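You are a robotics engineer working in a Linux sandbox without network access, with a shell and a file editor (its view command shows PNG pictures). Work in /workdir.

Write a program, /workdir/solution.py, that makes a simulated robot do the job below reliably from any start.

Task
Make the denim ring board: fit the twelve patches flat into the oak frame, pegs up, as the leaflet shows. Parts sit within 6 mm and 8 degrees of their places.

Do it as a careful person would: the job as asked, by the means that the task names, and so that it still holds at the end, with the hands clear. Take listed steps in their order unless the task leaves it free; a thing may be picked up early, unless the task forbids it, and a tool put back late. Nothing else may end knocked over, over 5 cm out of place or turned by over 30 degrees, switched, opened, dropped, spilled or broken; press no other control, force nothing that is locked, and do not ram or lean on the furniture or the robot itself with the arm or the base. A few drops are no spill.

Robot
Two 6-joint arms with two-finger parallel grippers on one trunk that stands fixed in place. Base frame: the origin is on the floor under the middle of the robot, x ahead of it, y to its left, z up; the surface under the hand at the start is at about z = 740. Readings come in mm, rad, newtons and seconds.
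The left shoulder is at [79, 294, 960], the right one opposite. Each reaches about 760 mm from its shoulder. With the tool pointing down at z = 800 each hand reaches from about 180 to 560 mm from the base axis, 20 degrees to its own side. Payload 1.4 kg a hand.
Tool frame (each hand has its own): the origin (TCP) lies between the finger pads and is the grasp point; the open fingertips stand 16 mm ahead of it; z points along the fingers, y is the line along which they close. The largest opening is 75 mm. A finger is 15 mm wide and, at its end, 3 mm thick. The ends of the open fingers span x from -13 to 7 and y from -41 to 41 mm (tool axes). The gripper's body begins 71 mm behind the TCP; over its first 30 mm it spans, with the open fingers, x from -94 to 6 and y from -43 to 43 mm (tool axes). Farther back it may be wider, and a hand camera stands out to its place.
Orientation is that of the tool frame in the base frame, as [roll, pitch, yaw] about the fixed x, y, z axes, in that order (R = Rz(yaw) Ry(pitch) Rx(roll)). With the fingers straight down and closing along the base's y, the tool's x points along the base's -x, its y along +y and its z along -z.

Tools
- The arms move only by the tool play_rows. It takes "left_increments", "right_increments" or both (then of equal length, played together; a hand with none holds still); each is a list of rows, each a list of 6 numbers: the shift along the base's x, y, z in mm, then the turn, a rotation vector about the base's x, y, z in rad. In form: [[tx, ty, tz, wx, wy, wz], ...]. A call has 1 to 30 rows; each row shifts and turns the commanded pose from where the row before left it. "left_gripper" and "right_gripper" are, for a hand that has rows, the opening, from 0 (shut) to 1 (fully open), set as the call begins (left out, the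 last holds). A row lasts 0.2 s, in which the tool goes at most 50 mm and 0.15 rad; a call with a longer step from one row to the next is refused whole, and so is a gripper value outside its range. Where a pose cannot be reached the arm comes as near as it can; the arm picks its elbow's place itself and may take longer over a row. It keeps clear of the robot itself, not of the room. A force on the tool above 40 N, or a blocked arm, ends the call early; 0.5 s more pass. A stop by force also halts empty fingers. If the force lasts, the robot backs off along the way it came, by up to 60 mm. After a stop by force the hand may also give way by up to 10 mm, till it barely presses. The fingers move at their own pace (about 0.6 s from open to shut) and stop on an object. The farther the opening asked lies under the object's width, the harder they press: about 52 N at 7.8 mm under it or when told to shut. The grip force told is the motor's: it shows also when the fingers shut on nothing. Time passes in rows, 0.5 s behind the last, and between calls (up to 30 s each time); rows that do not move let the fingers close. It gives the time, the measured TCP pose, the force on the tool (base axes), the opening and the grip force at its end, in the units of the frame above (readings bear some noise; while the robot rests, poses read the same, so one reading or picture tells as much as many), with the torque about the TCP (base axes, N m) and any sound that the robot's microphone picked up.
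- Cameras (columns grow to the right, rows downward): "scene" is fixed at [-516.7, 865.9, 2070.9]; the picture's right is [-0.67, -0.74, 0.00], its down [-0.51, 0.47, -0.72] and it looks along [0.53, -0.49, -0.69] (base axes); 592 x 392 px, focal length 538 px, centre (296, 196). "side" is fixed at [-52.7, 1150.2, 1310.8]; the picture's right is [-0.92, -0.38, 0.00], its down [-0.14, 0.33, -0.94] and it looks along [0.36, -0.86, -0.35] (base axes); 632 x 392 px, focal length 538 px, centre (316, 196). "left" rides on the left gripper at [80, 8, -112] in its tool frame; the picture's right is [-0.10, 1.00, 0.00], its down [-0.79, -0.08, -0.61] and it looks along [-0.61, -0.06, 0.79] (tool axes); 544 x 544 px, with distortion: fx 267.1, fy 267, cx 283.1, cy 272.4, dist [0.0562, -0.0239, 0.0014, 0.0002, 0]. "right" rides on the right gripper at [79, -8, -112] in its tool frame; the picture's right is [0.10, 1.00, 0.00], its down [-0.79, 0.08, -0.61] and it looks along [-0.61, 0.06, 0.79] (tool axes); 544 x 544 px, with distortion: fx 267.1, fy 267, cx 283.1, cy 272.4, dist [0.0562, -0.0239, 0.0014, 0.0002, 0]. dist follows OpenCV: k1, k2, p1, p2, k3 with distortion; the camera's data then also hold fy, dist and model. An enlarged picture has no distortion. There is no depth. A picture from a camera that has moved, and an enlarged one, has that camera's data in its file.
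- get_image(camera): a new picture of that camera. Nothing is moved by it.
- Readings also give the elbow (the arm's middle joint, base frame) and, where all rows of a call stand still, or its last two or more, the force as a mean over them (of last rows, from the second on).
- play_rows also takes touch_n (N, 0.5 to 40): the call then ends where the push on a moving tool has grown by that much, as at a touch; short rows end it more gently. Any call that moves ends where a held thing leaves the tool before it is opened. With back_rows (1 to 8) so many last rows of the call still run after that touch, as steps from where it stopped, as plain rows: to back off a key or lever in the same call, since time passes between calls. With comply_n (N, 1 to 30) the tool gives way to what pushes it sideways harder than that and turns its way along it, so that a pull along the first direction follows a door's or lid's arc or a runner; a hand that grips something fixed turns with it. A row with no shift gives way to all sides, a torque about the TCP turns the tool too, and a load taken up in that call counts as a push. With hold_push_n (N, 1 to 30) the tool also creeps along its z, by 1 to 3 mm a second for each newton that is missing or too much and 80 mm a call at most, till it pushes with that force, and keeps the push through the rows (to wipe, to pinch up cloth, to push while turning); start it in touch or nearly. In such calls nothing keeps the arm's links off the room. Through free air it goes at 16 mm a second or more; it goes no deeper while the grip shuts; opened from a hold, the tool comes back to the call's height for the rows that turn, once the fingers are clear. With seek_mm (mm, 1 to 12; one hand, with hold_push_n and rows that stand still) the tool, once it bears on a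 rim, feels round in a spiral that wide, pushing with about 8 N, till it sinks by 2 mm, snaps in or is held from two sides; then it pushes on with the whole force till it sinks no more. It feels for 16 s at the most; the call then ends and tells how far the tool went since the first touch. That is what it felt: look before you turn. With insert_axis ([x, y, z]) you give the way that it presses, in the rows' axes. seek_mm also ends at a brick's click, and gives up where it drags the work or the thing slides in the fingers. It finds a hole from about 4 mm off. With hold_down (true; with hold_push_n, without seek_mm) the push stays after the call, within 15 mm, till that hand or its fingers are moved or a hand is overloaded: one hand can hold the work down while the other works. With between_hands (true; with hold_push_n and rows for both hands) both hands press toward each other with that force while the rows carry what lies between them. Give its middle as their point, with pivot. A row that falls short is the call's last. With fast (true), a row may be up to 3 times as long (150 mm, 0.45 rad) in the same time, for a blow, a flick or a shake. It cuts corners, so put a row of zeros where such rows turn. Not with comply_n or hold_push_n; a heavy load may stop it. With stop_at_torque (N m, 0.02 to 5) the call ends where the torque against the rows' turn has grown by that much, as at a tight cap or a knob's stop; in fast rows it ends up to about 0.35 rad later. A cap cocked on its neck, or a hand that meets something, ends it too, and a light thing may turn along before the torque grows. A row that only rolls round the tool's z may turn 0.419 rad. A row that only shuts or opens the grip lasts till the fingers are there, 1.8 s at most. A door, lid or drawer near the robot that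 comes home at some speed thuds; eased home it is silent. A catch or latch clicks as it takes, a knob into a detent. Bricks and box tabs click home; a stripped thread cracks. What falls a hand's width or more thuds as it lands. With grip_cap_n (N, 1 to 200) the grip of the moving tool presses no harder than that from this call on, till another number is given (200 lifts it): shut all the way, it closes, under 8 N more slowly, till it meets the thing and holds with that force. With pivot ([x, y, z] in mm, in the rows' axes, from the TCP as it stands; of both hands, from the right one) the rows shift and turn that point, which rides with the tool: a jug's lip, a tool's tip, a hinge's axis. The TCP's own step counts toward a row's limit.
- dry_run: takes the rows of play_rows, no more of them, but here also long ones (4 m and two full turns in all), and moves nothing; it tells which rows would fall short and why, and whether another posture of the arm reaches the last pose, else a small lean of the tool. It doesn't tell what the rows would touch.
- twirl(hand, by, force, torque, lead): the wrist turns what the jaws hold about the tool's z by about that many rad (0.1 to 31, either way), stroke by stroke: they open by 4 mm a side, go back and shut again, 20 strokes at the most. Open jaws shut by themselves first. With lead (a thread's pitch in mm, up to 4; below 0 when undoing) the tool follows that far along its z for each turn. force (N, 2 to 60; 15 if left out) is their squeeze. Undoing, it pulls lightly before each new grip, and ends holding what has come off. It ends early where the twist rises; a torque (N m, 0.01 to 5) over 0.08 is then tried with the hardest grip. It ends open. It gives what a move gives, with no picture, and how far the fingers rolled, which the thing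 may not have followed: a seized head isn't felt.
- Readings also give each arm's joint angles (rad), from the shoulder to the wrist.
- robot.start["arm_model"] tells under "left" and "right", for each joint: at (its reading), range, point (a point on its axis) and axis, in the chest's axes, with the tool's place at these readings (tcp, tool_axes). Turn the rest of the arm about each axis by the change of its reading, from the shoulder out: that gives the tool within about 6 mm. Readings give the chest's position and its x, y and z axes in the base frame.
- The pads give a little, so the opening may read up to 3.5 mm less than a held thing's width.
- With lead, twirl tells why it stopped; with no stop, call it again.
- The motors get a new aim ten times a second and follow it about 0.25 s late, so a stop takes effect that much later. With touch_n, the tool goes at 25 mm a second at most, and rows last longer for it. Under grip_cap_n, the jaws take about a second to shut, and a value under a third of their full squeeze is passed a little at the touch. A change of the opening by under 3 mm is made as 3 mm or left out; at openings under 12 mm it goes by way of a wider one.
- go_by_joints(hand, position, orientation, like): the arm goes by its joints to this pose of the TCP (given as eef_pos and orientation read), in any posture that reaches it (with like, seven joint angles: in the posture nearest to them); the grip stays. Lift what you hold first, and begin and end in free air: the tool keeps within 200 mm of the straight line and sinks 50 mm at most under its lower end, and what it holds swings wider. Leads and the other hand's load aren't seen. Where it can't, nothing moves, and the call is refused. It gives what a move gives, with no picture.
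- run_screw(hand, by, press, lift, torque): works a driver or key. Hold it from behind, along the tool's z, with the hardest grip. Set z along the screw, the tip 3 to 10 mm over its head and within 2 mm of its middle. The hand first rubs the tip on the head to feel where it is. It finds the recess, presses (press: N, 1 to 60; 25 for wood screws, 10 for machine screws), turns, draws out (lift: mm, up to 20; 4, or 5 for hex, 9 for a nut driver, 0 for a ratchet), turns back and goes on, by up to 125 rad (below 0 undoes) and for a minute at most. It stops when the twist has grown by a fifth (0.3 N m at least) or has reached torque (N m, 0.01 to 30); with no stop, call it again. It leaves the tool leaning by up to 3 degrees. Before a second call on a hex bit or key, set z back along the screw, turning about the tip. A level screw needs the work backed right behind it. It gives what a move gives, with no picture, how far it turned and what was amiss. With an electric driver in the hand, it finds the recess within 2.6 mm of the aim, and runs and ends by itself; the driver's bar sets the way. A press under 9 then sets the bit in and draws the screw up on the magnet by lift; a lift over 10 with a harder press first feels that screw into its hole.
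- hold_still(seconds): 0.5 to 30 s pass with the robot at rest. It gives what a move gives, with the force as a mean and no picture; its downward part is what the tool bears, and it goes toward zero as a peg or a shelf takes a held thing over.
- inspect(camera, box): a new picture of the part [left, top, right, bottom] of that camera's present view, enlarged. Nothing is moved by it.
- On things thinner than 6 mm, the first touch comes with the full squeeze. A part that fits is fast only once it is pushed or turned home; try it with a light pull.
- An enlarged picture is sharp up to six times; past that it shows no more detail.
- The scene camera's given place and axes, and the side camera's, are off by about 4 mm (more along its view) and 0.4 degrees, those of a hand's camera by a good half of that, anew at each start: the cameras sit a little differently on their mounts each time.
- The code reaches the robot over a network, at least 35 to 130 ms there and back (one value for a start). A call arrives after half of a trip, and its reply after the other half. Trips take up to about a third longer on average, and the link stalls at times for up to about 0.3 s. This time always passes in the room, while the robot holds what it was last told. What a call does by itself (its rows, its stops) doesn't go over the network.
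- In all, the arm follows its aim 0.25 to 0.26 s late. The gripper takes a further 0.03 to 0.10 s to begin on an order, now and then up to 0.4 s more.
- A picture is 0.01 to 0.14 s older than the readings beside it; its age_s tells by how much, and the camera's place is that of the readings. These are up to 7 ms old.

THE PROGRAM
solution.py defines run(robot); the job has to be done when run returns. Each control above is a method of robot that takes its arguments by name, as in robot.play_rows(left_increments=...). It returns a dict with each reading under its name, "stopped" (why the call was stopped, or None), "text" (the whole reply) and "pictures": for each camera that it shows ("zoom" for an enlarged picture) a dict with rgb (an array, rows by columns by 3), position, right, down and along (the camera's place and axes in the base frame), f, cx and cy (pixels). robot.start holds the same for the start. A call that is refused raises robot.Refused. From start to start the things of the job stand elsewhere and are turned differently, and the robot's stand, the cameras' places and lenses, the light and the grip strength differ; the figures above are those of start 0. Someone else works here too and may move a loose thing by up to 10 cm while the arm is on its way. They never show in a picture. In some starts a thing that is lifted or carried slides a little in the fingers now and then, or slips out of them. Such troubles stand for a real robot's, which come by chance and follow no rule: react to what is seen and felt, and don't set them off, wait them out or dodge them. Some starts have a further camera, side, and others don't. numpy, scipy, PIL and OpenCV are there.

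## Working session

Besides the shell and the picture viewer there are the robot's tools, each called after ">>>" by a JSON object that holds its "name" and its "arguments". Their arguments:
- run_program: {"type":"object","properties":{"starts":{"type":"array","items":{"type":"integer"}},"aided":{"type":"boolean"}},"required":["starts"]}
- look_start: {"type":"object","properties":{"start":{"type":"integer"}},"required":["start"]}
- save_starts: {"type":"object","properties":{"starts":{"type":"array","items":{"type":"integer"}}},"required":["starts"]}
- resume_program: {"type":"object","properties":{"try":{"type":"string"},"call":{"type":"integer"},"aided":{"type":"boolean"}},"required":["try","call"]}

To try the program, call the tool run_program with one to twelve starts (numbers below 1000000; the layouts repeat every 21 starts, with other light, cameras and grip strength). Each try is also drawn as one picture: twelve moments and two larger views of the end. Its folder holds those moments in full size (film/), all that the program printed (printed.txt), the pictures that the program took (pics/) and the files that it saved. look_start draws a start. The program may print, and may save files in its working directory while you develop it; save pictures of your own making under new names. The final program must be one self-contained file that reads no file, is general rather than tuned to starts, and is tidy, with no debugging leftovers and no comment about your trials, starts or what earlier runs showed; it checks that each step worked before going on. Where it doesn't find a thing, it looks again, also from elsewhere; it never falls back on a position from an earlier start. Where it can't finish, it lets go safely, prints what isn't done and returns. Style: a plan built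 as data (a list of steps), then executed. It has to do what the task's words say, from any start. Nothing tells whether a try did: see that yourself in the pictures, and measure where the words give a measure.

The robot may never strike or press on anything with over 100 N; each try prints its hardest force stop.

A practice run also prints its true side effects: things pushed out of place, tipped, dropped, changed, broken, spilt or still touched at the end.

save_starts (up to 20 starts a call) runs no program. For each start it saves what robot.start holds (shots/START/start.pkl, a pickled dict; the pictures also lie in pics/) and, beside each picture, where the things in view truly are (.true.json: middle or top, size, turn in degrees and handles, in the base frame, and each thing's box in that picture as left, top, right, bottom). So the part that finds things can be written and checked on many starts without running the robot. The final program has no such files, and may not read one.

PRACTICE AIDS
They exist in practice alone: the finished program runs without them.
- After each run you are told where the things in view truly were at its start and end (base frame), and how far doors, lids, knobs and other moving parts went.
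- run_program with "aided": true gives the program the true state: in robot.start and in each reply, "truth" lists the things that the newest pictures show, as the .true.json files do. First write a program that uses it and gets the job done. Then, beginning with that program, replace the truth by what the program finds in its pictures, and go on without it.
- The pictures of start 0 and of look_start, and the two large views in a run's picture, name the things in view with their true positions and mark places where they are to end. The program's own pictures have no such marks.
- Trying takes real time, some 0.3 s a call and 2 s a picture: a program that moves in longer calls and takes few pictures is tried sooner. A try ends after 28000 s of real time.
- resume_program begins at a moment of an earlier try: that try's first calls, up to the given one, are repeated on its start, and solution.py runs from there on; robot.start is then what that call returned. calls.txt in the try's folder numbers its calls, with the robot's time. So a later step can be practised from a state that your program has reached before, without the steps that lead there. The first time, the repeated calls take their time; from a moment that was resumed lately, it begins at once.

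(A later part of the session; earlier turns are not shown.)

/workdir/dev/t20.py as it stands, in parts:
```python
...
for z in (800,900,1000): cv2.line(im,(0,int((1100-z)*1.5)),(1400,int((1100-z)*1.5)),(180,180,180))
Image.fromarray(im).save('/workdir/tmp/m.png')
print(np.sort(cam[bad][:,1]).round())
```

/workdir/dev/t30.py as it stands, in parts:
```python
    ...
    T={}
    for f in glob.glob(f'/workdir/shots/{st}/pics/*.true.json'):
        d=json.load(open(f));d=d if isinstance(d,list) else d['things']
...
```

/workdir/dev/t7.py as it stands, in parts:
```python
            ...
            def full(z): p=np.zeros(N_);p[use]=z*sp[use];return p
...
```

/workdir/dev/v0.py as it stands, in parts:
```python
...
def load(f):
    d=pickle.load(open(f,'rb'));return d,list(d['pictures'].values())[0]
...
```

```bash
cd /workdir/dev; cat src/40_arm.py src/50_plan.py
```

```text
# ---------------------------------------------------------------- moving

def heading_of(T):
    return np.arctan2(-T[0, 1], T[1, 1])


def between(A, B, step):
    """Poses from A to B, a row apart.  The heading never passes the way back to the robot."""
    a, b = heading_of(A), heading_of(B)
    lean = turn((0, 0, -a)) @ A[:3, :3]
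    rest = turn_vector(turn((0, 0, -b)) @ B[:3, :3] @ lean.T)
    way = B[:3, 3] - A[:3, 3]
    rows = max(1, int(np.ceil(max(np.linalg.norm(way) / step, np.hypot(b - a, np.linalg.norm(rest)) / 0.12))))
    return [pose(A[:3, 3] + s * way, turn((0, 0, a + s * (b - a))) @ turn(s * rest) @ lean)
            for s in np.arange(1, rows + 1) / rows]


def offset(A, B):
    """The shift and the turn, both in the base's axes, that take pose A to pose B."""
    return np.r_[B[:3, 3] - A[:3, 3], turn_vector(B[:3, :3] @ A[:3, :3].T)]


def moved(T, six):
    return pose(T[:3, 3] + six[:3], turn(six[3:]) @ T[:3, :3])


class Arm:
    """One arm and its camera.  Poses handed in and out are real ones, not readings."""

    def __init__(self, robot, hand, calibration):
        self.robot, self.hand, self.calibration = robot, hand, calibration
        self.side, self.linkage = HANDS[hand], calibration.linkages[hand]
        self.note(robot.start)
        self.command, self.still, self.stopped = self.read, True, None
        self.first_view = View(robot.start["pictures"][hand], hand, self.read, self.opening)
        self.mount = inverse(self.read) @ self.first_view.read
        self.table_colours = []

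    def note(self, reply):
        angles = reply[f"{self.hand}_orientation"]
        self.read = pose(reply[f"{self.hand}_eef_pos"], Rotation.from_euler("xyz", angles).as_matrix())
        self.opening = reply[f"{self.hand}_grip_width"]

    @property
    def pose(self):
        return self.calibration.real(self.hand, self.read)

    def play(self, commands, opening=None, **options):
        """Send one row for each commanded pose.  Tells whether all of them ran and were reached."""
        if opening is not None:
            options[f"{self.hand}_gripper"] = opening / MAX_OPENING
        for first in range(0, len(commands), 30):
            chunk = commands[first:first + 30]
            rows = [offset(a, b).tolist() for a, b in zip([self.command] + chunk, chunk)]
            reply = self.robot.play_rows(**{f"{self.hand}_increments": rows}, **options)
            self.note(reply)
            self.still, self.stopped = False, reply["stopped"]
            if self.stopped or "out of reach" in reply["text"]:
                # The arm takes its next rows from where it is.
                self.command = self.read
                return False
            self.command = chunk[-1]
        return True

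    def follow(self, legs, **options):
        """Play straight legs, each a commanded pose and the step (mm a row) at which to go there."""
        commands = [self.command]
        for goal, step in legs:
            commands += between(commands[-1], goal, step)
        return self.play(commands[1:], **options)

    @property
    def lag(self):
        return np.linalg.norm(self.command[:3, 3] - self.read[:3, 3])

    def move(self, *waypoints, step=35.0, **options):
        """Go through free air.  Tells whether the tool got there."""
        legs = [(self.calibration.to_read(self.hand, T), step) for T in waypoints]
        if not self.follow(legs, **options) and not self.stopped:
            self.follow(legs[-1:])
        return not self.stopped and np.linalg.norm(offset(self.read, legs[-1][0])[:3]) < 25

    def ease(self, seen, *goals, step=2.0):
        """Go slowly from where the tool was just seen through these poses."""
        return self.follow([(moved(self.command, offset(seen, goal)), step) for goal in goals])

    def leeway(self, direction):
        """How far to aim past a wall to press on it lightly.  The arm gives most across its own plane."""
        across = unit(np.cross(UP, self.read[:3, 3] - self.linkage.base))
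        return 5 * direction + 13 * (direction @ across) * across

    def correct(self, miss):
        """Take up a measured miss.  Coming in from above and one side, friction holds back alike each time."""
        goal = moved(self.command, miss)
        return self.follow([(shifted(goal, (0, 5, 22)), 12), (shifted(goal, (0, 0, 10)), 3), (goal, 2)])

    def settle(self, target, tolerance):
        """Go on toward a pose till the readings say that the tool is there, or nearly."""
        for _ in range(4):
            miss = offset(self.pose, target)
            if (abs(miss[:3]) < tolerance).all() or self.lag > 13:
                break
            if not self.follow([(moved(self.command, 0.8 * miss), 2.0)]):
                return False
        return abs(offset(self.pose, target)[:3]).max() < 4

    def bowed(self, T, drop):
        """A pose lowered by so much with the shoulder alone, as suits an arm at full stretch."""
        shoulder = pose(self.linkage.base)
        out = apply(inverse(shoulder) @ T, [-TCP_FROM_WRIST, (0, 0, 0)]) * (1, 1, 0)
        return shoulder @ pose(R=turn(np.cross(UP, unit(out[0])) * drop / np.linalg.norm(out[1]))) @ inverse(shoulder) @ T

    def grip(self, opening, force=200.0):
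        self.play([self.command], opening, grip_cap_n=force)

    @property
    def holds(self):
        return abs(self.opening - 2 * PEG_RADIUS) < 5

    @property
    def sighting(self):
        return Sighting(self.hand, self.read, self.read @ self.mount)

    def view_of(self, picture):
        zoom = picture["f"] / self.first_view.lens[0, 0]
        colour = np.median(self.table_colours, 0) if len(self.table_colours) > 5 else None
        view = View(picture, self.hand, camera_pose(picture) @ inverse(self.mount), self.opening, zoom, colour)
        if colour is None:
            self.table_colours.append((view.table_hue, view.table_tint))
        return view

    def rest(self):
        """The soft arm swings on for a moment after a move."""
        if not self.still:
            self.play([self.command] * 2)
            self.still = True

    def look(self):
        self.rest()
        return self.view_of(self.robot.get_image(camera=self.hand)["pictures"][self.hand])

    def look_at(self, points):
        """An enlarged view of these points, given in the camera's axes."""
        self.rest()
        pixels, whole = self.first_view.pixels(points), min(self.first_view.blind.shape)
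        size = int(np.clip(np.ptp(pixels, axis=0).max(), 110, whole / 2))
        left, top = (int(np.clip(middle - size / 2, 0, whole - size)) for middle in (pixels.min(0) + pixels.max(0)) / 2)
        reply = self.robot.inspect(camera=self.hand, box=[left, top, left + size, top + size])
        return self.view_of(reply["pictures"]["zoom"])


# ---------------------------------------------------------------- choosing grasps

HEADINGS = wrap(ANGLES)
TILTS = np.r_[5:45:5, 43:53:3] * DEG
STEEPEST_IN_FRAME = 44 * DEG
# A hand reaches farthest tilted till its camera is nearly on the table, and banked to keep the camera off it.
FAR_LEANS = np.array([(58, 16), (59, 24), (60, 30), (61, 35), (61, 39), (62, 43), (63, 47)]) * DEG
WITHIN_REACH = 655.0
CARRY = 62.0
OPEN, NARROW = 38.0, 32.0
FINGER_POINTS = np.array([(7, 3, 15), (-4, 3, 15), (7, 8, -5), (-40, 11, -18), (7, 17, -35)])
BODY_POINTS = np.array([(4, 50, -66), (-94, 52, -66), (4, 52, -100), (-94, 52, -100), (4, 17, -66), (-94, 17, -66),
                        (-20, 52, -66), (-45, 52, -66), (-70, 52, -66), (-44, 28, -125), (-44, 28, -150)])
FINGER_CORNER = np.array([7.0, 0, 15.5])
CAMERA_POINT = np.array([80.0, 0, -112])
LEFT_CAMERA_CORNERS = np.array([(x, y, z) for x, z in ((104, -124), (89, -105), (85, -139)) for y in (-4, 21)])
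TRUNK_BEAM = rectangle((175, 430)), 135

Carry = namedtuple("Carry", "cost hand tool goal")
Drag = namedtuple("Drag", "cost hand tool way")


def grasp_pose(heading, tilt):
    """The tool at the peg of a patch that lies at the origin.  A flat hand pinches it nearer the tips."""
    flat = np.clip((tilt - 45 * DEG) / (12 * DEG), 0, 1)
    R = tool_turn(heading, tilt)
    return pose((28 + 4 * flat) * UP - R @ (-2.5 + flat, 0, 4 + 6 * flat), R)


def far_pinch_pose(heading, tilt, bank):
    """The banked tool at a patch that lies at the origin, its lower finger on the cloth beside the peg."""
    R, side = turn((bank, 0, 0)) @ tool_turn(0, tilt), np.sign(bank)
    corner = R @ (FINGER_CORNER - (0, side * NARROW / 2, 0))
    return flat_pose(0, 0, 0, heading) @ pose((0.5, -side * (PEG_RADIUS + 3), THICK + 2) - corner, R)


GRASPS = np.array([[grasp_pose(heading, tilt) for tilt in TILTS] for heading in HEADINGS])


class Ground:
    """A top view of the table: where it was seen bare, and how high things stand on it."""

    CELL, CORNER, SHAPE = 4.0, np.array([0.0, -900.0]), (450, 275)

    def __init__(self):
        self.bare = np.zeros(self.SHAPE, np.uint8)
        rows, columns = np.indices(self.SHAPE)
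        self.places = self.CORNER + self.CELL * np.stack([columns, rows], -1)

    def cells(self, points):
        return np.int32(np.round((np.asarray(points)[..., :2] - self.CORNER) / self.CELL))

    def at(self, raster, points):
        cells = self.cells(points)
        return raster[np.clip(cells[..., 1], 0, self.SHAPE[0] - 1), np.clip(cells[..., 0], 0, self.SHAPE[1] - 1)]

    def note(self, view, camera, table):
        other = cv2.morphologyEx(np.uint8(~materials(view)[2]), cv2.MORPH_CLOSE, np.ones((9, 9), np.uint8))
        points = apply(inverse(camera), at_height(self.places.reshape(-1, 2), table))
        near = np.linalg.norm(points, axis=1) < 3 * (camera[2, 3] - table)
        self.bare |= (view.clear(points, other) & near).reshape(self.SHAPE)

    def clear_round(self, place, radius):
        """Count a known thing's surroundings as bare: the thing itself is drawn where it lies."""
        cv2.circle(self.bare, self.cells(place).tolist(), int(radius / self.CELL), 1, -1)

    def heights(self, frame, patches):
        """Over the table.  What was never seen bare rises away from the robot, as the leaflet does."""
        known = cv2.fillPoly(self.bare.copy(), [self.cells(apply(frame, at_height(rectangle(FRAME_OUT) * 1.22, 0)))], 1)
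        strange = cv2.morphologyEx(1 - known, cv2.MORPH_OPEN, np.ones((5, 5), np.uint8))
        strange = cv2.morphologyEx(strange, cv2.MORPH_CLOSE, np.ones((19, 19), np.uint8))
        column = np.arange(self.SHAPE[1])
        depth = self.CELL * (column - np.maximum.accumulate(np.where(strange, 0, column), 1))
        heights = np.float32(strange * np.where(self.places[..., 0] > 400, np.minimum(30 + 1.3 * depth, 280), 30))
        bodies = [TRUNK_BEAM, (apply(frame, at_height(rectangle(FRAME_OUT) + rectangle((12, 12)), 0)), RIM)]
        for patch in patches:
            rise = patch.pose[2, 3] - frame[2, 3]
            bodies += [(patch.corners(patch.pose), rise + THICK), (apply(patch.pose, PEG_BODY[:8]), rise + PEG_TOP)]
        for outline, top in bodies:
            heights = np.maximum(heights, cv2.fillPoly(np.zeros_like(heights), [self.cells(outline)], float(top)))
        return heights

    def widened(self, heights, by):
        size = 2 * round(by / self.CELL) + 1
        return cv2.dilate(heights, cv2.getStructuringElement(cv2.MORPH_ELLIPSE, (size, size)))


class Planner:
    """Picks hand, heading and tilt for a carry, with the table as it is but for some patches."""

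    def __init__(self, calibration, ground, patches):
        self.calibration, self.ground = calibration, ground
        self.heights = ground.heights(calibration.frame, patches)
        self.round_hand, self.round_camera = ground.widened(self.heights, 8), ground.widened(self.heights, 14)

    def clearance(self, hand, tools, opening=OPEN):
        """How far the hand, and its camera, stay above things at one or many tool poses."""
        half, found = np.r_[FINGER_POINTS + (0, opening / 2, 0), BODY_POINTS], []
        for body, heights in ((np.r_[half, half * (1, -1, 1)], self.round_hand),
                              (LEFT_CAMERA_CORNERS * (1, HANDS[hand], 1), self.round_camera)):
            points = tools[..., None, :3, 3] + body @ np.swapaxes(tools[..., :3, :3], -1, -2)
            found.append((points[..., 2] - self.ground.at(heights, points)).min(-1) - self.calibration.table)
        return found

    def costs(self, hand, place, steepest=np.inf):
        """How awkward it is to hold a patch at this place, for each heading and tilt."""
        low, high = GRASPS.copy(), GRASPS.copy()
        low[..., :3, 3] += place
        high[..., :3, 3] += (*place[:2], self.calibration.table + CARRY)
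        slack, margin = np.minimum(self.calibration.room(hand, low), self.calibration.room(hand, high))
        above, camera = self.clearance(hand, low)
        way = place - self.calibration.linkages[hand].base
        aside = wrap(HEADINGS - np.arctan2(way[1], way[0]))[:, None]
        cost = (((TILTS - 15 * DEG) / (22 * DEG)) ** 2 + (aside / (80 * DEG)) ** 2 + 4 * np.exp(-slack / 7)
                + 4 * np.exp(-margin / 0.1) + 3 * np.exp(-np.maximum(camera, 0) / 6))
        fine = (slack > 5) & (margin > 0.07) & (above > 2) & (camera > 0) & (TILTS < steepest)
        return np.where(fine, cost, np.inf)

    def direct(self, patch, goal):
        """The best carry straight into the frame."""
        steps = round(wrap(yaw_of(goal) - yaw_of(patch.pose)) / ANGLES[1])
        carries = []
        for hand in HANDS:
            ends = self.costs(hand, patch.pose[:3, 3]), self.costs(hand, goal[:3, 3], STEEPEST_IN_FRAME)
            total = ends[0] + np.roll(ends[1], -steps, 0)
            carries.append(Carry(total.min(), hand, GRASPS[np.unravel_index(total.argmin(), total.shape)], goal))
        return min(carries, key=lambda carry: carry.cost)

    def staged(self, patch, goal, away_from=None):
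        """The best carry to a free spot from which the patch can go into the frame; the cost is of both."""
        free = self.ground.widened(self.heights, 60) == 0
        spots = self.ground.places[::10, ::10][free[::10, ::10]]
        spots = spots[(spots[:, 0] > 240) & (spots[:, 0] < 620) & (abs(spots[:, 1]) < 560)]
        if away_from is not None:
            spots = spots[np.linalg.norm(spots - away_from[:2], axis=1) > 240]
        rolls = (np.arange(len(ANGLES))[:, None] + np.arange(len(ANGLES))) % len(ANGLES)
        steps = round(wrap(yaw_of(goal) - yaw_of(patch.pose)) / ANGLES[1])
        starts = {hand: self.costs(hand, patch.pose[:3, 3]) for hand in HANDS}
        ends = {hand: self.costs(hand, goal[:3, 3], STEEPEST_IN_FRAME)[rolls] for hand in HANDS}
        best = Carry(np.inf, None, None, None)
        for spot in at_height(spots, self.calibration.table):
            there = {hand: self.costs(hand, spot) for hand in HANDS}
            onward = np.min([(there[hand] + ends[hand]).min((1, 2)) for hand in HANDS], 0)
            onward = onward[(steps - np.arange(len(ANGLES))) % len(ANGLES)]
            onward += (np.linalg.norm(spot - patch.pose[:3, 3]) + np.linalg.norm(spot - goal[:3, 3])) / 600
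            for hand in HANDS:
                total = starts[hand] + there[hand][rolls] + onward[:, None, None]
                by, heading, tilt = np.unravel_index(total.argmin(), total.shape)
                if total.min() < best.cost:
                    lying = flat_pose(*spot, yaw_of(patch.pose) + ANGLES[by])
                    best = Carry(total.min(), hand, GRASPS[heading, tilt], lying)
        return best

    def carry(self, patch, goal):
        direct = self.direct(patch, goal)
        return direct if direct.cost < 6 else min(direct, self.staged(patch, goal), key=lambda carry: carry.cost)

    def drag(self, patch):
        """The best way to slide a patch nearer that is too far off to be lifted."""
        best, place = Drag(np.inf, None, None, None), patch.pose[:3, 3]
        for hand, (tilt, bank), aside in itertools.product(HANDS, FAR_LEANS, np.arange(-50, 51, 5) * DEG):
            out = (place - self.calibration.linkages[hand].base) * (1, 1, 0)
            tool = far_pinch_pose(np.arctan2(out[1], out[0]) + aside, tilt, HANDS[hand] * bank)
            slack, margin = self.calibration.room(hand, shifted(tool, place))
            for veer in np.array([0, 25, -25]) * DEG if slack > 1.5 and margin > 0.07 else ():
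                way = -max(np.linalg.norm(out) - WITHIN_REACH, 30) * turn((0, 0, veer)) @ unit(out) / np.cos(veer)
                path = place + np.linspace(0, 1, 6)[:, None] * way
                above = np.min(self.clearance(hand, np.array([shifted(tool, point) for point in [place, *path + 12 * UP]])))
                swept = self.ground.at(self.heights, path[1:, None, :2] + (patch.corners(patch.pose) - place)[:, :2])
                cost = 12 + 4 * np.exp(-slack / 7) + (bank / (25 * DEG)) ** 4 + abs(veer)
                if above > 0 and swept.max() == 0 and cost < best.cost:
                    best = Drag(cost, hand, tool, way)
        return best

    def move(self, patch, goal):
        """A carry if the peg is within reach, else a drag."""
        carry = self.carry(patch, goal)
        return carry if carry.cost < np.inf else self.drag(patch)

    def vantage(self, hand, point, aside, distance, least_tilt=10):
        """A tool pose from which the point is seen above the fingers, or None."""
        way = point - self.calibration.linkages[hand].base
        for tilt in np.arange(least_tilt, 52, 3) * DEG:
            R = tool_turn(np.arctan2(way[1], way[0]) + aside, tilt)
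            T = pose(point - R @ (CAMERA_POINT + distance * np.array([-0.3, 0, 0.954])), R)
            slack, margin = self.calibration.room(hand, T)
            if slack > 8 and margin > 0.08 and min(self.clearance(hand, T)) > 35:
                return T
        return None


def gaps(outlines, walls):
    """The gap from each of many outlines to each wall, a convex polygon; below zero they overlap."""
    normals, found = outward(outlines[0]), []
    for wall in walls:
        own = (wall @ normals.T).min(0) - dot(outlines, normals)
        other = (outlines @ outward(wall).T).min(1) - dot(wall, outward(wall))
        found.append(np.maximum(own.max(1), other.max(1)))
    return np.array(found).T


def way_in(patch, neighbours):
    """Where on the board to lower a patch, with how much room round it, and where to slide it then.

    On its way in it may overhang the near rim.
    """
    x, y = FRAME_IN
    rim = [rectangle((20, 200)) + (side * (x + 20), 0) for side in (1, -1)] + [rectangle((200, 20)) + (0, y + 20)]
    shifts = np.array(list(itertools.product(np.arange(-12, 12.1, 0.25), np.arange(-22, 5, 0.25))))
    gap = gaps(patch.outline + patch.home + shifts[:, None], rim + neighbours).min(1)
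    off = np.linalg.norm(shifts, axis=1)
    entry = (np.minimum(gap, 6) - 0.02 * off).argmax()
    packed = shifts @ (patch.side, 1) - 0.02 * off ** 2 - 5 * np.maximum(-gap, 0) - 10 * np.maximum(off - 4.5, 0)
    return patch.home + shifts[entry], gap[entry], patch.home + shifts[packed.argmax()]
```

```bash
cd /workdir/dev; cat src/60_job.py; cat hook.py
```

```text
# ---------------------------------------------------------------- the job

# Hand poses (x, y outward, z, heading outward and tilt in degrees) that look over the table.
PARKED = (270, 430, 1000, 25, 0)
SURVEY = [(330, 450, 1030, 35, 10), (520, 380, 1000, 10, 20), (350, 310, 1040, 0, 8),
          (500, 210, 1000, -10, 20), (380, 120, 1030, -20, 10), (320, 110, 980, -40, 0)]
# Views of the frame that calibrate an arm: heading aside (degrees), distance, least tilt.
ROUND_FRAME = [(0, 380, 10), (-50, 340, 15), (0, 300, 35), (45, 340, 15), (0, 270, 10)]
# A patch is pushed home against one side at a time: how hard toward its end of the row, and away from the maker.
PUSHES = [(1, 0), (0.4, 1), (0.2, 0.2)]
TIPPED = 8 * DEG
LIGHT_GRIP = 5.0


class Trouble(Exception):
    """Something did not work; the message says what was seen or felt."""


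def stance(arm, x, y, z, heading, tilt):
    return pose((x, arm.side * y, z), tool_turn(arm.side * heading * DEG, tilt * DEG))


class Workshop:
    """The robot, what it knows of the table, and its skills."""

    def __init__(self, robot):
        self.calibration = Calibration({hand: Linkage(hand, robot.start) for hand in HANDS})
        self.arms = {hand: Arm(robot, hand, self.calibration) for hand in HANDS}
        self.patches = leaflet_patches()
        self.ground = Ground()
        self.views = []
        self.working = None

    # Getting about

    def use(self, hand):
        """One arm works at a time; the other waits at its side."""
        if self.working not in (None, self.arms[hand]):
            self.park()
        self.working = self.arms[hand]
        return self.working

    def park(self):
        arm, self.working = self.working, None
        if arm is not None:
            self.travel(arm, stance(arm, *PARKED))

    def travel(self, arm, goal, **options):
        """Move through free air, and beside the leaflet only straight in and out."""
        limit = self.calibration.frame[0, 3] + FRAME_OUT[1] - 30
        waypoints = [goal]
        way = offset(arm.pose, goal)
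        if self.calibration.sightings and (abs(way[1]) > 30 or np.linalg.norm(way[3:]) > 15 * DEG):
            waypoints = [shifted(T, (limit - T[0, 3], 0, 0)) for T in (arm.pose, goal) if T[0, 3] > limit] + [goal]
        return arm.move(*waypoints, **options)

    def planner(self, *but):
        known = [patch for patch in self.patches if patch.pose is not None and patch not in but]
        return Planner(self.calibration, self.ground, known)

    def place_of(self, patch):
        return self.calibration.frame @ flat_pose(*patch.home, FLOOR)

    def on_board(self, T):
        return inverse(self.calibration.frame) @ T

    def heights(self, patch, T):
        """How far the corners of a patch's underside stand above the frame's floor."""
        return patch.corners(self.on_board(T))[:, 2] - FLOOR

    def lies_in(self, patch, distance, angle):
        """Whether a patch lies flat on the frame's floor, within so much of its place."""
        lying = self.on_board(patch.pose)
        return (np.linalg.norm(lying[:2, 3] - patch.home) < distance and abs(yaw_of(lying)) < angle
                and self.heights(patch, patch.pose).max() < 3.5)

    # Looking

    def take_stock(self):
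        """Look over the whole table with both hands."""
        for arm in self.arms.values():
            arm.move(stance(arm, *PARKED))
        for hand in HANDS:
            arm = self.use(hand)
            for entry in SURVEY:
                arm.move(stance(arm, *entry))
                self.views.append(arm.look())
            self.calibration.shift_camera(hand, camera_shift(self.views[-len(SURVEY):]))
            trace_log("shift", self.calibration.state[self.calibration.part(hand)][10:13])

    def find_frame(self):
        candidates = [(view.cut(outline).mean(), view, rough) for view in self.views
                      for outline, rough in frame_outlines(view, self.calibration.camera(view))]
        for _, view, rough in sorted(candidates, key=lambda entry: entry[0]):
            self.calibration.begin(rough)
            if fit_frame(view, self.calibration, search=True):
                return
        raise Trouble("the frame is not to be seen")

    def calibrate(self):
        """Each hand looks at the frame from several sides."""
        self.ground.bare[:] = 1
        planner = self.planner()
        for hand in reversed(HANDS):
            arm = self.use(hand)
            for aside, distance, tilt in ROUND_FRAME:
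                T = planner.vantage(hand, self.calibration.frame[:3, 3], aside * DEG, distance, tilt)
                if T is not None and arm.move(T):
                    self.views.append(arm.look())
            views = [view for view in self.views if view.hand == hand]
            missed = [view for view in views[len(SURVEY):] + views[:len(SURVEY)]
                      if not fit_frame(view, self.calibration, search=True)]
            missed = [view for view in missed if not fit_frame(view, self.calibration, search=True)]
            if len(views) - len(missed) < 3:
                raise Trouble(f"the {hand} camera doesn't make out the frame")
        self.calibration.fix_frame()
        self.ground.bare[:] = 0
        for view in self.views:
            self.ground.note(view, self.calibration.camera(view), self.calibration.table)

    def recognise(self, views):
        """Tell which loose patch each piece of cloth in these views is, and note where it lies."""
        found = [blob for view in views for blob in cloth_blobs(view, self.calibration.camera(view), self.calibration)]
        groups = []
        for blob in sorted(found, key=lambda blob: blob.grain):
            group = next((group for group in groups if np.linalg.norm(group[0].middle - blob.middle) < 25), None)
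            if group is None:
                groups.append([blob])
            elif blob.grain < 1.5 * group[0].grain:
                group.append(blob)
        loose = [patch for patch in self.patches if not patch.fitted]
        cost, poses = np.zeros((len(groups), len(loose))), {}
        for (g, group), (p, patch) in itertools.product(enumerate(groups), enumerate(loose)):
            matches = [resemblance(blob, patch, self.calibration.table) for blob in group]
            cost[g, p] = np.median([match[0] for match in matches]) + 0.5 * group[0].grain
            poses[g, p] = min(matches[:2], key=lambda match: match[0])[1]
            if patch.pose is not None and np.linalg.norm(patch.pose[:2, 3] - group[0].middle) > 25:
                cost[g, p] += 1.5
        seen = []
        for g, p in zip(*linear_sum_assignment(np.minimum(cost, 14))):
            if cost[g, p] < 14:
                loose[p].pose = poses[g, p]
                self.ground.clear_round(poses[g, p][:3, 3], 60)
                seen.append(loose[p])
        return seen

    def find_patches(self):
        self.recognise(self.views)
        for patch in self.patches:
            if patch.pose is None:
                self.search(patch)

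    def search(self, patch):
        """Look for a patch, first round where it last was, then all over the table."""
        last, patch.pose = patch.pose, None
        points = [(x, y) for y in (0, 250, -250, 480, -480) for x in (330, 520, 720)]
        if last is not None:
            points = [last[:2, 3]] * 2 + sorted(points, key=lambda point: np.linalg.norm(point - last[:2, 3]))
        for number, point in enumerate(at_height(points, self.calibration.table)):
            hand = "left" if point[1] > 0 else "right"
            if self.working is not None and abs(point[1]) < 120:
                hand = self.working.hand
            for aside in (0,) if last is None or number != 1 else (40, -40):
                T = self.planner().vantage(hand, point, aside * DEG, 340)
                if T is not None and self.travel(self.use(hand), T, opening=0):
                    if patch in self.recognise([self.working.look()]):
                        return
        raise Trouble(f"the {patch.name} is not to be seen")

    def pegs_mask(self, view, camera, but):
        mask = view.blind.copy()
        for patch in self.patches:
            if patch.pose is not None and patch is not but:
                view.hide(mask, apply(inverse(camera) @ patch.pose, PEG_BODY), 3)
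        return mask

    def camera_at_frame(self, view, patch=None, seen=None):
        """The camera's pose as the frame's edges give it.  A patch at `seen` in the camera may hide some."""
        mask = self.pegs_mask(view, self.calibration.camera(view), patch)
        if patch is not None:
            view.hide(mask, apply(seen, PEG_BODY), 4)
            if self.heights(patch, self.calibration.camera(view) @ seen).max() > THICK / 2:
                view.hide(mask, apply(seen, prism(patch.outline, 0, THICK)), 4)
        fit = fit_frame(view, self.calibration, mask)
        return self.calibration.camera(view) if fit is None else self.calibration.frame @ inverse(fit.pose)

    def spot(self, arm, patch, shift=4.0, rise=1.0, yaw=4 * DEG, lean=0.3 * DEG):
        """Look closely at a patch that lies about where it was.  Gives its pose in the camera, or None."""
        arm.rest()
        camera = self.calibration.camera(arm.sighting)
        expected = inverse(camera) @ patch.pose
        view = arm.look_at(apply(expected, at_height(grown(patch.outline, 4 + 2 * shift), THICK)))
        prior = self.calibration.doubt(view, False) + spread_about(expected, shift, rise, yaw, lean)
        return fit_patch(view, patch, expected, prior, self.pegs_mask(view, camera, patch))

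    def in_hand(self, arm, patch, held):
        """The held patch's pose in the tool's axes, as it shows now."""
        mount = self.calibration.mount(arm.sighting)
        expected = inverse(mount) @ held
        view = arm.look_at(apply(expected, at_height(grown(patch.outline, 9), THICK)))
        for size in (1, 4):
            prior = spread_about(expected @ pose(28 * UP), 2 * size, 2 * size, 3 * size * DEG, 3 * size * DEG)
            seen = fit_patch(view, patch, expected, prior, view.blind)
            if seen is not None:
                trace_log("held", patch, None, mount @ seen)
                return mount @ seen
        raise Trouble("the patch doesn't show in the hand")

    # Handling

    def lifted(self, T, patch_pose):
        return shifted(T, (self.calibration.table + CARRY - patch_pose[2, 3]) * UP)

    def reach_for(self, patch, move, opening):
        """Go over a patch and look at it closely.  Gives the tool's pose at its peg, or None if it lies elsewhere."""
        arm, planned = self.use(move.hand), patch.pose
        if not self.travel(arm, self.lifted(shifted(move.tool, planned[:3, 3]), planned), opening=opening):
            raise Trouble("the arm was stopped on its way")
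        seen = self.spot(arm, patch)
        if seen is None:
            if patch not in self.recognise([arm.look()]):
                self.search(patch)
            return None
        patch.pose = self.calibration.camera(arm.sighting) @ seen
        if np.linalg.norm((patch.pose - planned)[:2, 3]) > 15 or abs(wrap(yaw_of(patch.pose) - yaw_of(planned))) > 12 * DEG:
            return None
        return patch.pose @ flat_pose(0, 0, 0, -yaw_of(patch.pose)) @ move.tool

    def draw_near(self, patch, drag):
        """Pinch a far patch's peg lightly and bring the patch toward the robot, just clear of the table."""
        target = self.reach_for(patch, drag, NARROW)
        if target is None:
            return
        arm = self.working
        above = arm.bowed(target, -36)
        arm.move(shifted(above, 8 * UP), above, step=6)
        arm.settle(above, (1.2, 1.2, 12))
        trace_log("at peg", arm, above)
        drop = arm.command[2, 3] - self.calibration.to_read(arm.hand, target)[2, 3]
        arm.follow([(arm.bowed(arm.command, drop + 14), 4)])
        trace_log("at peg", arm, target)
        arm.grip(0, LIGHT_GRIP)
        trace_log("grip", arm.opening)
        raised, way = arm.bowed(target, -20), np.zeros(3)
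        if arm.opening > PEG_RADIUS:
            arm.move(raised, step=4)
        if arm.holds and arm.move(shifted(raised, drag.way), shifted(target, drag.way + 8 * UP), step=4):
            way = drag.way
        trace_log("grip", arm.opening)
        # Let go, the patch falls flat toward the upper finger.
        way = way + 18 * arm.side * target[:3, 1]
        patch.pose = flat_pose(*patch.pose[:2, 3] + way[:2], self.calibration.table, yaw_of(patch.pose))
        self.let_go(arm, patch)

    def take(self, patch, carry):
        """Grip a patch by its peg.  Gives its pose in the tool's axes, or None if it lies elsewhere."""
        target = self.reach_for(patch, carry, OPEN)
        if target is None:
            return None
        arm = self.working
        there = arm.move(shifted(target, 30 * UP), shifted(target, 4 * UP), step=10) and arm.settle(target, 1.2)
        trace_log("at peg", arm, target)
        if not there:
            raise Trouble("the fingers don't get to the peg")
        arm.grip(0)
        if not arm.holds:
            raise Trouble(f"the fingers missed the peg (opening {arm.opening:.0f} mm)")
        held = inverse(arm.pose) @ patch.pose
        return shifted(held, (0, -apply(held, 28 * UP)[1], 0))

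    def carry_to(self, arm, patch, held, goal):
        arm.move(self.lifted(arm.pose, patch.pose), step=15)
        self.check_hold(arm, patch, held)
        self.travel(arm, self.lifted(goal @ inverse(held), goal), step=25)
        self.check_hold(arm, patch, held)

    def check_hold(self, arm, patch, held):
        patch.pose = arm.pose @ held
        if not arm.holds:
            raise Trouble("the patch slipped out of the fingers")

    def let_go(self, arm, patch):
        arm.grip(max(OPEN, arm.opening + 14) if arm.opening < OPEN - 3 else arm.opening)
        arm.move(self.lifted(arm.pose, patch.pose), step=12)

    def set_aside(self, arm, patch, held, goal):
        """Lay the held patch on a free spot of the table."""
        self.carry_to(arm, patch, held, goal)
        target = shifted(goal @ inverse(held), UP)
        arm.move(shifted(target, 4 * UP), step=10)
        arm.settle(target, 1.5)
        self.check_hold(arm, patch, held)
        patch.pose = flat_pose(*patch.pose[:2, 3], self.calibration.table, yaw_of(patch.pose))
        self.let_go(arm, patch)

    def sight(self, arm, patch, held):
        """See the held patch against the frame.  Gives its pose in the tool's axes, and the tool's pose."""
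        self.check_hold(arm, patch, held)
        held, view = self.in_hand(arm, patch, held), arm.look()
        back = inverse(self.calibration.mount(view))
        tool = self.camera_at_frame(view, patch, back @ held) @ back
        patch.pose = tool @ held
        trace_log("sight", patch, self.on_board(patch.pose), arm)
        return held, tool

    def way_in(self, patch):
        neighbours = [other.corners(self.on_board(other.pose))[:, :2] for other in self.patches if other.fitted]
        return way_in(patch, neighbours)

    def lower(self, arm, patch, held, above, tolerance):
        """Line the held patch up over its way in and let it sink."""
        held, tool = self.sight(arm, patch, held)
        for _ in range(4):
            arm.correct(offset(tool, above @ inverse(held)))
            held, tool = self.sight(arm, patch, held)
            miss = patch.corners(patch.pose) - patch.corners(above)
            if np.linalg.norm(miss[:, :2], axis=1).max() < tolerance and np.ptp(miss[:, 2]) < 2.5:
                break
        arm.ease(tool, shifted(tool, -(self.heights(patch, patch.pose).min() + 1) * UP))
        return self.sight(arm, patch, held)

    def slide_home(self, arm, patch, held, tool, home):
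        """Slide the held patch against the row beyond, level it, and push it toward its end of the row."""
        frame = self.calibration.frame
        for _ in range(2):
            lying = self.on_board(patch.pose)
            x = lying[0, 3] if patch.side else home[0]
            lying = shifted(lying, (x - lying[0, 3], home[1] - lying[1, 3], -self.heights(patch, patch.pose).min()))
            stages = [(lying, (0, 1)), (lying, (0, 0.2)), (flat_pose(x, home[1], FLOOR), (0, 0.2))]
            stages += [(flat_pose(*home, FLOOR), push) for push in PUSHES]
            arm.ease(tool, *[shifted(frame @ T @ inverse(held), arm.leeway(frame[:3, :3] @ (patch.side * along, beyond, 0)))
                             for T, (along, beyond) in stages], step=2.5)
            held, tool = self.sight(arm, patch, held)
            if np.linalg.norm(self.on_board(patch.pose)[:2, 3] - home) < 3 or self.heights(patch, patch.pose).max() > 6:
                break
        return held, tool

    def insert(self, arm, patch, held):
        """Lower the held patch into the frame short of its place and slide it home."""
        entry, room, home = self.way_in(patch)
        trace_log("way", entry - patch.home, home - patch.home, room)
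        tight = (patch.outline + entry)[:, 1].min() < 5 - FRAME_IN[1]
        above = self.calibration.frame @ pose((*entry, RIM + 8 + 4 * tight), turn((-TIPPED * tight, 0, 0)))
        self.carry_to(arm, patch, held, above)
        for _ in range(3):
            held, tool = self.lower(arm, patch, held, above, max(0.9, 0.45 * room))
            if self.heights(patch, patch.pose).min() < 6:
                held, tool = self.slide_home(arm, patch, held, tool, home)
                if self.heights(patch, patch.pose).max() < 6:
                    return
            arm.ease(tool, shifted(tool, 28 * UP), step=5)
        raise Trouble("the patch keeps catching on an edge")

    def push_in(self, arm, patch, held):
        """Slide a patch home that lies flat beside its place."""
        self.slide_home(arm, patch, *self.sight(arm, patch, held), self.way_in(patch)[2])

    def inspect_seats(self, arm, patches):
        """Look whether these patches lie flat at their places.  Gives those that don't show."""
        camera, unseen = self.camera_at_frame(arm.look()), []
        for patch in patches:
            seen = self.spot(arm, patch, 2.0, 2.0, 2 * DEG, 2 * DEG)
            if seen is None:
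                unseen.append(patch)
                continue
            # A patch that is as good as on the floor is on it, which pins down its distance.
            ray, rise = (camera @ seen - camera)[:3, 3], self.on_board(camera @ seen)[2, 3] - FLOOR
            patch.pose = shifted(camera @ seen, -ray * rise / ray[2] * (-4 < rise < 2.5))
            patch.fitted = self.lies_in(patch, 5.5, 5 * DEG)
            trace_log("seat", patch, self.on_board(patch.pose), arm)
        return unseen

    def review(self):
        """Look again at all patches in the frame, from as many sides as it takes."""
        unseen = [patch for patch in self.patches if patch.fitted]
        for aside in (0, 35, -35):
            arm = self.working or self.use("right")
            T = self.planner().vantage(arm.hand, self.calibration.frame[:3, 3], aside * DEG, 250)
            if unseen and T is not None and self.travel(arm, T, opening=0):
                unseen = self.inspect_seats(arm, unseen)
        for patch in unseen:
            patch.fitted = False

    def check_rows(self, last):
        """See that the rows up to this one still lie as they should, and mend them if not."""
        for _ in range(3):
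            self.review()
            amiss = [patch for patch in self.patches if patch.row <= last and not patch.fitted]
            if not amiss:
                return
            for patch in amiss:
                self.fit(patch)
        raise Trouble("patches keep leaving their places")

    def make_room(self, patch):
        """The loose patch that is most in the way of the hand's only approach to this one, and its carry."""
        others = [other for other in self.patches if other is not patch and not other.fitted and other.pose is not None]
        move = self.planner(patch, *others).move(patch, self.place_of(patch))
        if move.cost == np.inf:
            raise Trouble("no hand reaches it")
        wrist = apply(shifted(move.tool, patch.pose[:3, 3]), (0, 0, -70)) + (move.way / 2 if isinstance(move, Drag) else 0)
        other = min(others, key=lambda other: np.linalg.norm(other.pose[:2, 3] - wrist[:2]))
        return other, self.planner(other).staged(other, self.place_of(other), patch.pose[:3, 3])

    def fit(self, patch):
        """Bring one patch to its place, by way of a free spot if one grasp won't do."""
        goal, trouble = self.place_of(patch), "too many tries"
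        for _ in range(10):
            if patch.pose is None:
                self.search(patch)
            moving, carry = patch, self.planner(patch).move(patch, goal)
            if carry.cost == np.inf:
                moving, carry = self.make_room(patch)
            if carry.cost == np.inf:
                raise Trouble("the way to it can't be cleared")
            trace_log("carry", moving, carry, getattr(carry, "goal", None) is goal)
            try:
                if isinstance(carry, Drag):
                    self.draw_near(patch, carry)
                    continue
                held = self.take(moving, carry)
                if held is None:
                    continue
                arm = self.working
                if carry.goal is not goal:
                    self.set_aside(arm, moving, held, carry.goal)
                    continue
                (self.push_in if self.lies_in(patch, 14, 10 * DEG) else self.insert)(arm, patch, held)
                self.let_go(arm, patch)
                self.inspect_seats(arm, [patch])
                if patch.fitted:
                    return
                trouble = "it doesn't lie flat at its place"
            except Trouble as error:
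                trouble = str(error)
                trace_log("trouble", moving, trouble)
                if moving.pose is None:
                    raise
                self.let_go(self.working, moving)
        raise Trouble(trouble)


Step = namedtuple("Step", "name action arguments")


def make_plan(shop):
    plan = [Step("look over the table", shop.take_stock, ()),
            Step("find the frame", shop.find_frame, ()),
            Step("calibrate the arms", shop.calibrate, ()),
            Step("find the patches", shop.find_patches, ())]
    for row in range(len(LEAFLET)):
        plan += [Step(f"fit the {patch.name}", shop.fit, (patch,)) for patch in shop.patches if patch.row == row]
        plan += [Step(f"check row {row + 1}", shop.check_rows, (row,))]
    return plan


def run(robot):
    shop = Workshop(robot)
    plan = make_plan(shop)
    for number, step in enumerate(plan):
        try:
            step.action(*step.arguments)
        except Trouble as trouble:
            print(f"Could not {step.name}: {trouble}.")
            print("Not done:", "; ".join(step.name for step in plan[number:]))
            break
    else:
        print("All twelve patches lie flat at their places.")
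    shop.park()


# ======== dev hook
import pickle, time, traceback
np.set_printoptions(precision=2, suppress=True, linewidth=200)
class Tap:
    def __init__(s, r):
        s.r, s.start, s.Refused, s.log = r, r.start, r.Refused, []
        s.keep("start", {}, r.start)
    def keep(s, name, kw, rep):
        d = dict(rep); d["pictures"] = {k: {a: b for a, b in p.items() if a != "rgb"} for k, p in (rep.get("pictures") or {}).items()}
        s.log.append((name, kw, d)); s.last = rep
        if "truth" in rep: s.truth = rep["truth"]
    def __getattr__(s, name):
        def call(**kw):
            try: rep = getattr(s.r, name)(**kw)
            except s.Refused as e:
                s.log.append((name, kw, {"refused": str(e)})); raise
            s.keep(name, kw, rep)
            if "as the arm can" in rep.get("text", ""): trace_log("SHORT", rep["text"].split("as the arm can:")[1].split("\n")[0][:120])
            if rep.get("stopped"): trace_log("STOP", rep["stopped"])
            return rep
        return call
OUT = open("trace.txt", "w")
def f1(a): return "[" + " ".join("%.1f" % x for x in np.ravel(a)) + "]"
def true_pose(patch):
    SIZES = [(69,47),(77,54),(71,58),(57,63),(53,84),(69,76),(79,67),(77,56),(67,52),(75,56),(79,62),(57,65)]
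    a, b = SIZES[11 - patch.row * 4 - patch.column]
    for t in getattr(TAP, "truth", None) or []:
        if "denim patch" in t["name"] and abs(t["size"][0] - a) + abs(t["size"][1] - b) < 1.5: return t
def trace_log(kind, *a):
    s = ""
    if kind == "held": return
    if kind == "fit":
        if a[1].share > .9: return
        s = "share %.2f n %d" % (a[1].share, a[1].count)
    elif kind == "frame":
        if a[0].share > .8: return
        s = "share %.2f n %d" % (a[0].share, a[0].count)
    elif kind == "held": s = "peg " + f1(apply(a[2], 28 * UP)) + " axis " + f1(a[2][:3, 2] / DEG)
    elif kind in ("sight", "seat"):
        s = "#%d " % (a[0].row * 4 + a[0].column) + f1(a[1][:3, 3] - [*a[0].home, FLOOR]) + f1(turn_vector(a[1][:3, :3]) / DEG)
        t = true_pose(a[0])
        if t:
            fr = [x for n, k, r in TAP.log for x in r.get("truth") or [] if x["name"] == "oak frame"][0]
            q = apply(inverse(flat_pose(*fr["centre"], fr["yaw"] * DEG)), t["centre"])[:2] - a[0].home - (a[0].outline.min(0) + a[0].outline.max(0)) / 2
            s += " TRUE" + f1([*q, t["foot_top_z"][0] - 740, t["foot_top_z"][1] - 740, t["yaw"] - fr["yaw"], t["tilt"]])
    elif kind == "at peg": s = f1(offset(a[1], a[0].pose)[:3]) + " lag %.0f" % a[0].lag + " F" + f1(next(r[a[0].hand + "_contact_force"] for n, k, r in TAP.log[::-1] if a[0].hand + "_contact_force" in r))
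    elif kind == "way": s = f1(a[0]) + f1(a[1]) + f1(a[2])
    elif kind == "carry" and isinstance(a[1], Drag): s = "%s #%d DRAG cost %.1f %s bank %.0f way %s from %s" % (a[0].colour, a[0].row * 4 + a[0].column, a[1].cost, a[1].hand, np.arcsin(a[1].tool[2, 1]) / DEG, f1(a[1].way), f1([*a[0].pose[:3, 3], yaw_of(a[0].pose) / DEG]))
    elif kind == "carry": s = "%s #%d cost %.1f %s hd %.0f tilt %.0f from %s to %s" % (a[0].colour, a[0].row * 4 + a[0].column, a[1].cost, a[1].hand, heading_of(a[1].tool) / DEG, np.arccos(-a[1].tool[2, 2]) / DEG, f1([*a[0].pose[:3, 3], yaw_of(a[0].pose) / DEG]), "frame" if a[2] else f1(a[1].goal[:2, 3]))
    else: s = " ".join(getattr(x, "name", None) or str(x) for x in a)
    print(len(TAP.log) - 1, kind, s, file=OUT, flush=True)
    if kind == "trouble": print(len(TAP.log) - 1, kind, s)
_run = run
def run(robot):
    global TAP
    TAP = Tap(robot); t0 = time.process_time()
    try: _run(TAP)
    except Exception: traceback.print_exc()
    finally:
        pickle.dump(TAP.log, open("log.pk", "wb")); print("calls", len(TAP.log) - 1, "cpu", round(time.process_time() - t0))
```

```bash
cd /workdir; ls; ls runs 2>/dev/null | tail -12; d=$(ls -d */025* | head -20); echo $d; cat dev/pic.py dev/score.py dev/core.py dev/replay.py dev/edit.py
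```

```text
__pycache__
dev
pics
runs
shots
solution.py
start0
tmp
023_start7
024_start44
024_start49
024_start7
025_start0
025_start11
025_start13
025_start14
025_start4
025_start5
025_start6
025_start8
runs/025_start0 runs/025_start11 runs/025_start13 runs/025_start14 runs/025_start4 runs/025_start5 runs/025_start6 runs/025_start8
from core import *
import sys
log=loadrun(sys.argv[1]);cols=int(sys.argv[2]);sc=float(sys.argv[3]);ims=[];lab=[]
for c in map(int,sys.argv[4:]):
    for p in log[c][2].get('pictures',{}).values(): ims.append(withrgb(p)['rgb']);lab.append(str(c))
mont(ims,cols,scale=sc,labels=lab)
from replay import *
import sys,collections
for run in sys.argv[1:]:
    run=run.rstrip('/').split('/')[-1]
    log=pickle.load(open('/workdir/runs/'+run+'/log.pk','rb'));P=sorted(leaflet_patches(),key=lambda p:(p.row,p.column))
    L=[l.split() for l in open(f'/workdir/runs/{run}/trace.txt')]
    cnt=collections.Counter(l[1] for l in L);print(run,dict(cnt))
    fr=[x for n,k,r in log for x in r.get("truth") or [] if x["name"]=="oak frame"]
    if not fr: continue
    F=flat_pose(*fr[0]['centre'],fr[0]['yaw']*DEG);s=''
    for p in P:
        t=[t for t in (truth_of(r.get('truth'),p) for n,k,r in log) if t][-1]
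        q=apply(inverse(F),t['centre'])[:2]-p.home-(p.outline.min(0)+p.outline.max(0))/2
        s+='(%.0f,%.0f)'%tuple(q)+('!' if np.linalg.norm(q)>5.5 or t['tilt']>2 or t['centre'][2]>768 else '')+' '
    print('  ',s)
import glob as _g, pickle, os
for _f in sorted(_g.glob(os.path.dirname(os.path.abspath(__file__))+'/src/*.py')): exec(compile(open(_f).read(),_f,'exec'))
from mont import mont
np.set_printoptions(precision=2,suppress=True,linewidth=200)
def toolT(b,h): return pose(b[h+'_eef_pos'],Rotation.from_euler('xyz',b[h+'_orientation']).as_matrix())
def loadview(f,h=None):
    d=pickle.load(open(f,'rb'));k,p=list(d['pictures'].items())[0];h=h or k;b=d if h+'_eef_pos' in d else d['before']
    return View(p,h,toolT(b,h),b[h+'_grip_width']),d
def startof(st): return pickle.load(open(f'/workdir/shots/{st}/start.pkl','rb'))
def overlay(view,items,sc=1,mask=None,gain=1.):
    im=np.clip(cv2.resize(view.rgb,None,fx=sc,fy=sc,interpolation=cv2.INTER_CUBIC)*gain,0,255).astype('uint8')
    for T,P,col in items:
        X=apply(T,P);ok=view.clear(X,mask)
        for u in (view.pixels(X)[ok]+.5)*sc-.5: cv2.circle(im,(int(u[0]*16),int(u[1]*16)),10,col,-1,cv2.LINE_AA,4)
    return im
from PIL import Image
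def loadrun(d):
    """log entries with pictures filled in; views = [(call index, View)]"""
    d=d if d.startswith('/') else '/workdir/runs/'+d
    log=pickle.load(open(d+'/log.pk','rb'));files=[f for f in sorted(_g.glob(d+'/pics/*.png'),key=lambda f:int(f.split('/')[-1].split('_')[0])) if not f.split('/')[-1].startswith('000')]
    k=0
    for name,kw,rep in log:
        for cam,p in rep.get('pictures',{}).items():
            if name=='start': p['file']=f'{d}/pics/000_{cam}.png'
            else: p['file']=files[k];k+=1
    return log
def withrgb(p): return {**p,'rgb':np.array(Image.open(p['file']).convert('RGB'))}
def runviews(log):
    s=log[0][2];mount={h:inverse(toolT(s,h))@camera_pose(s['pictures'][h]) for h in HANDS};last=s;out=[];C={h:[] for h in HANDS}
    for i,(name,kw,rep) in enumerate(log):
        if 'left_grip_width' in rep: last=rep
        if name in('get_image','inspect') and kw['camera'] in HANDS:
            h=kw['camera'];p=withrgb(list(rep['pictures'].values())[0])
            v=View(p,h,camera_pose(p)@inverse(mount[h]),last[h+'_grip_width'],p['f']/s['pictures'][h]['f'],np.median(C[h][:6],0) if len(C[h])>5 else None);C[h].append((v.table_hue,v.table_tint));v.call=i;v.truth=rep.get('truth');v.last=last;out.append(v)
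    return out
from core import *
class End(Exception): pass
class Replay:
    class Refused(Exception): pass
    def __init__(s,log,upto=10**9):
        s.log=log;s.i=0;s.upto=upto;s.start=s.fill(log[0][2])
    def fill(s,rep): return {**rep,'pictures':{k:withrgb(p) for k,p in rep.get('pictures',{}).items()}}
    def __getattr__(s,name):
        def call(**kw):
            if s.i+1>=len(s.log) or s.i+1>s.upto: raise End()
            s.i+=1;n,k,rep=s.log[s.i];assert n==name,(s.i,n,name)
            return s.fill(rep)
        return call
SIZES = [(69,47),(77,54),(71,58),(57,63),(53,84),(69,76),(79,67),(77,56),(67,52),(75,56),(79,62),(57,65)]
def truth_of(truth,patch):
    a,b=SIZES[11-patch.row*4-patch.column]
    for t in truth or []:
        if "denim patch" in t["name"] and abs(t["size"][0]-a)+abs(t["size"][1]-b)<1.5: return t
def setup(run):
    """Workshop after calibration and recognition, from a run's first calls"""
    import core
    core.trace_log=lambda *a:None
    log=loadrun(run);r=Replay(log);shop=Workshop(r)
    for step in make_plan(shop)[:4]: step.action(*step.arguments)
    return log,shop,r
def sub(f,*pairs):
    s=open(f).read()
    for a,b in pairs:
        assert s.count(a)==1,(f,a,s.count(a));s=s.replace(a,b)
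    open(f,'w').write(s)
def between(f,a,b,new):
    s=open(f).read();i=s.index(a);j=s.index(b,i) if b else len(s);open(f,'w').write(s[:i]+new+s[j:])
```

```bash
cd /workdir; cat runs/025_start5/trace.txt | head -30; cat runs/025_start5/printed.txt | tail -5; ls runs/025_start5
```

```text
20 shift [1.09 1.21 1.03]
39 shift [ 1.64  0.3  -1.7 ]
54 frame share 0.00 n 0
54 frame share 0.00 n 0
54 frame share 0.00 n 0
54 frame share 0.00 n 0
Could not find the patches: the grey patch 1 of row 1 is not to be seen.
Not done: find the patches; fit the grey patch 1 of row 1; fit the pale patch 4 of row 1; fit the dark patch 3 of row 1; fit the cream patch 2 of row 1; check row 1; fit the pale patch 1 of row 2; fit the grey patch 4 of row 2; fit the dark patch 2 of row 2; fit the cream patch 3 of row 2; check row 2; fit the cream patch 1 of row 3; fit the dark patch 4 of row 3; fit the pale patch 3 of row 3; fit the grey patch 2 of row 3; check row 3
calls 119 cpu 5
calls.txt
film
film.png
log.pk
pics
printed.txt
solution.py
trace.txt
```

```bash
cd /workdir/dev; cat > t40.py <<'E'
from replay import *
# all layouts: where the patches lie
import glob,json
P=[]
for st in range(21):
    fs=glob.glob(f'/workdir/shots/{st}/pics/*.true.json')
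    if not fs: print(st,'none'); continue
    seen={}
    for f in fs:
        d=json.load(open(f))
        d=d if isinstance(d,list) else d.get('things',d)
        for t in d: seen[(t['name'],tuple(t['size'][:2]))]=t
    pts=np.array([t['centre'][:2] for (n,_),t in seen.items() if 'denim' in n])
    fr=[t['centre'][:2] for (n,_),t in seen.items() if 'oak' in n]
    print(st,len(pts),fr,pts.min(0),pts.max(0))
    P.append(pts)
P=np.vstack(P)
im=np.full((900,1500,3),255,np.uint8)
for x,y in P: cv2.circle(im,(int(750-y),int(900-x)),4,(0,0,255),-1)
for x in range(0,900,100): cv2.line(im,(0,900-x),(1500,900-x),(200,200,200)); cv2.putText(im,str(x),(5,900-x),0,.5,(0,0,0))
for y in range(-700,800,100): cv2.line(im,(750-y,0),(750-y,900),(200,200,200)); cv2.putText(im,str(y),(750-y,890),0,.5,(0,0,0))
cv2.imwrite('/workdir/tmp/m.png',im)
E
python3 t40.py
```

```text
0 12 [[510.0, -20.0]] [ 293. -409.] [775. 392.]
1 12 [[510.0, -120.0]] [ 310. -477.] [752. 278.]
2 12 [[510.0, 80.0]] [ 294. -333.] [798. 484.]
3 12 [] [ 292. -512.] [722. 348.]
4 12 [] [ 301. -585.] [663. 277.]
5 12 [[510.0, 80.0]] [ 241. -386.] [757. 457.]
6 12 [[510.0, 80.0]] [ 262. -317.] [753. 483.]
7 12 [[510.0, -120.0]] [ 291. -614.] [794. 311.]
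8 12 [[510.0, -20.0]] [ 296. -449.] [689. 474.]
9 12 [[510.0, -20.0]] [ 251. -502.] [717. 469.]
10 12 [[510.0, 30.0]] [ 261. -417.] [730. 419.]
11 12 [[510.0, 30.0]] [ 275. -348.] [729. 491.]
12 12 [[560.0, -70.0]] [ 304. -448.] [740. 348.]
13 12 [[560.0, -70.0]] [ 318. -497.] [762. 403.]
14 12 [[510.0, -70.0]] [ 310. -402.] [692. 383.]
15 12 [] [ 341. -522.] [794. 425.]
16 12 [[510.0, -70.0]] [ 330. -522.] [689. 411.]
17 12 [] [ 288. -426.] [784. 411.]
18 12 [] [ 288. -474.] [719. 399.]
19 12 [[510.0, -20.0]] [ 296. -444.] [783. 417.]
20 none
```

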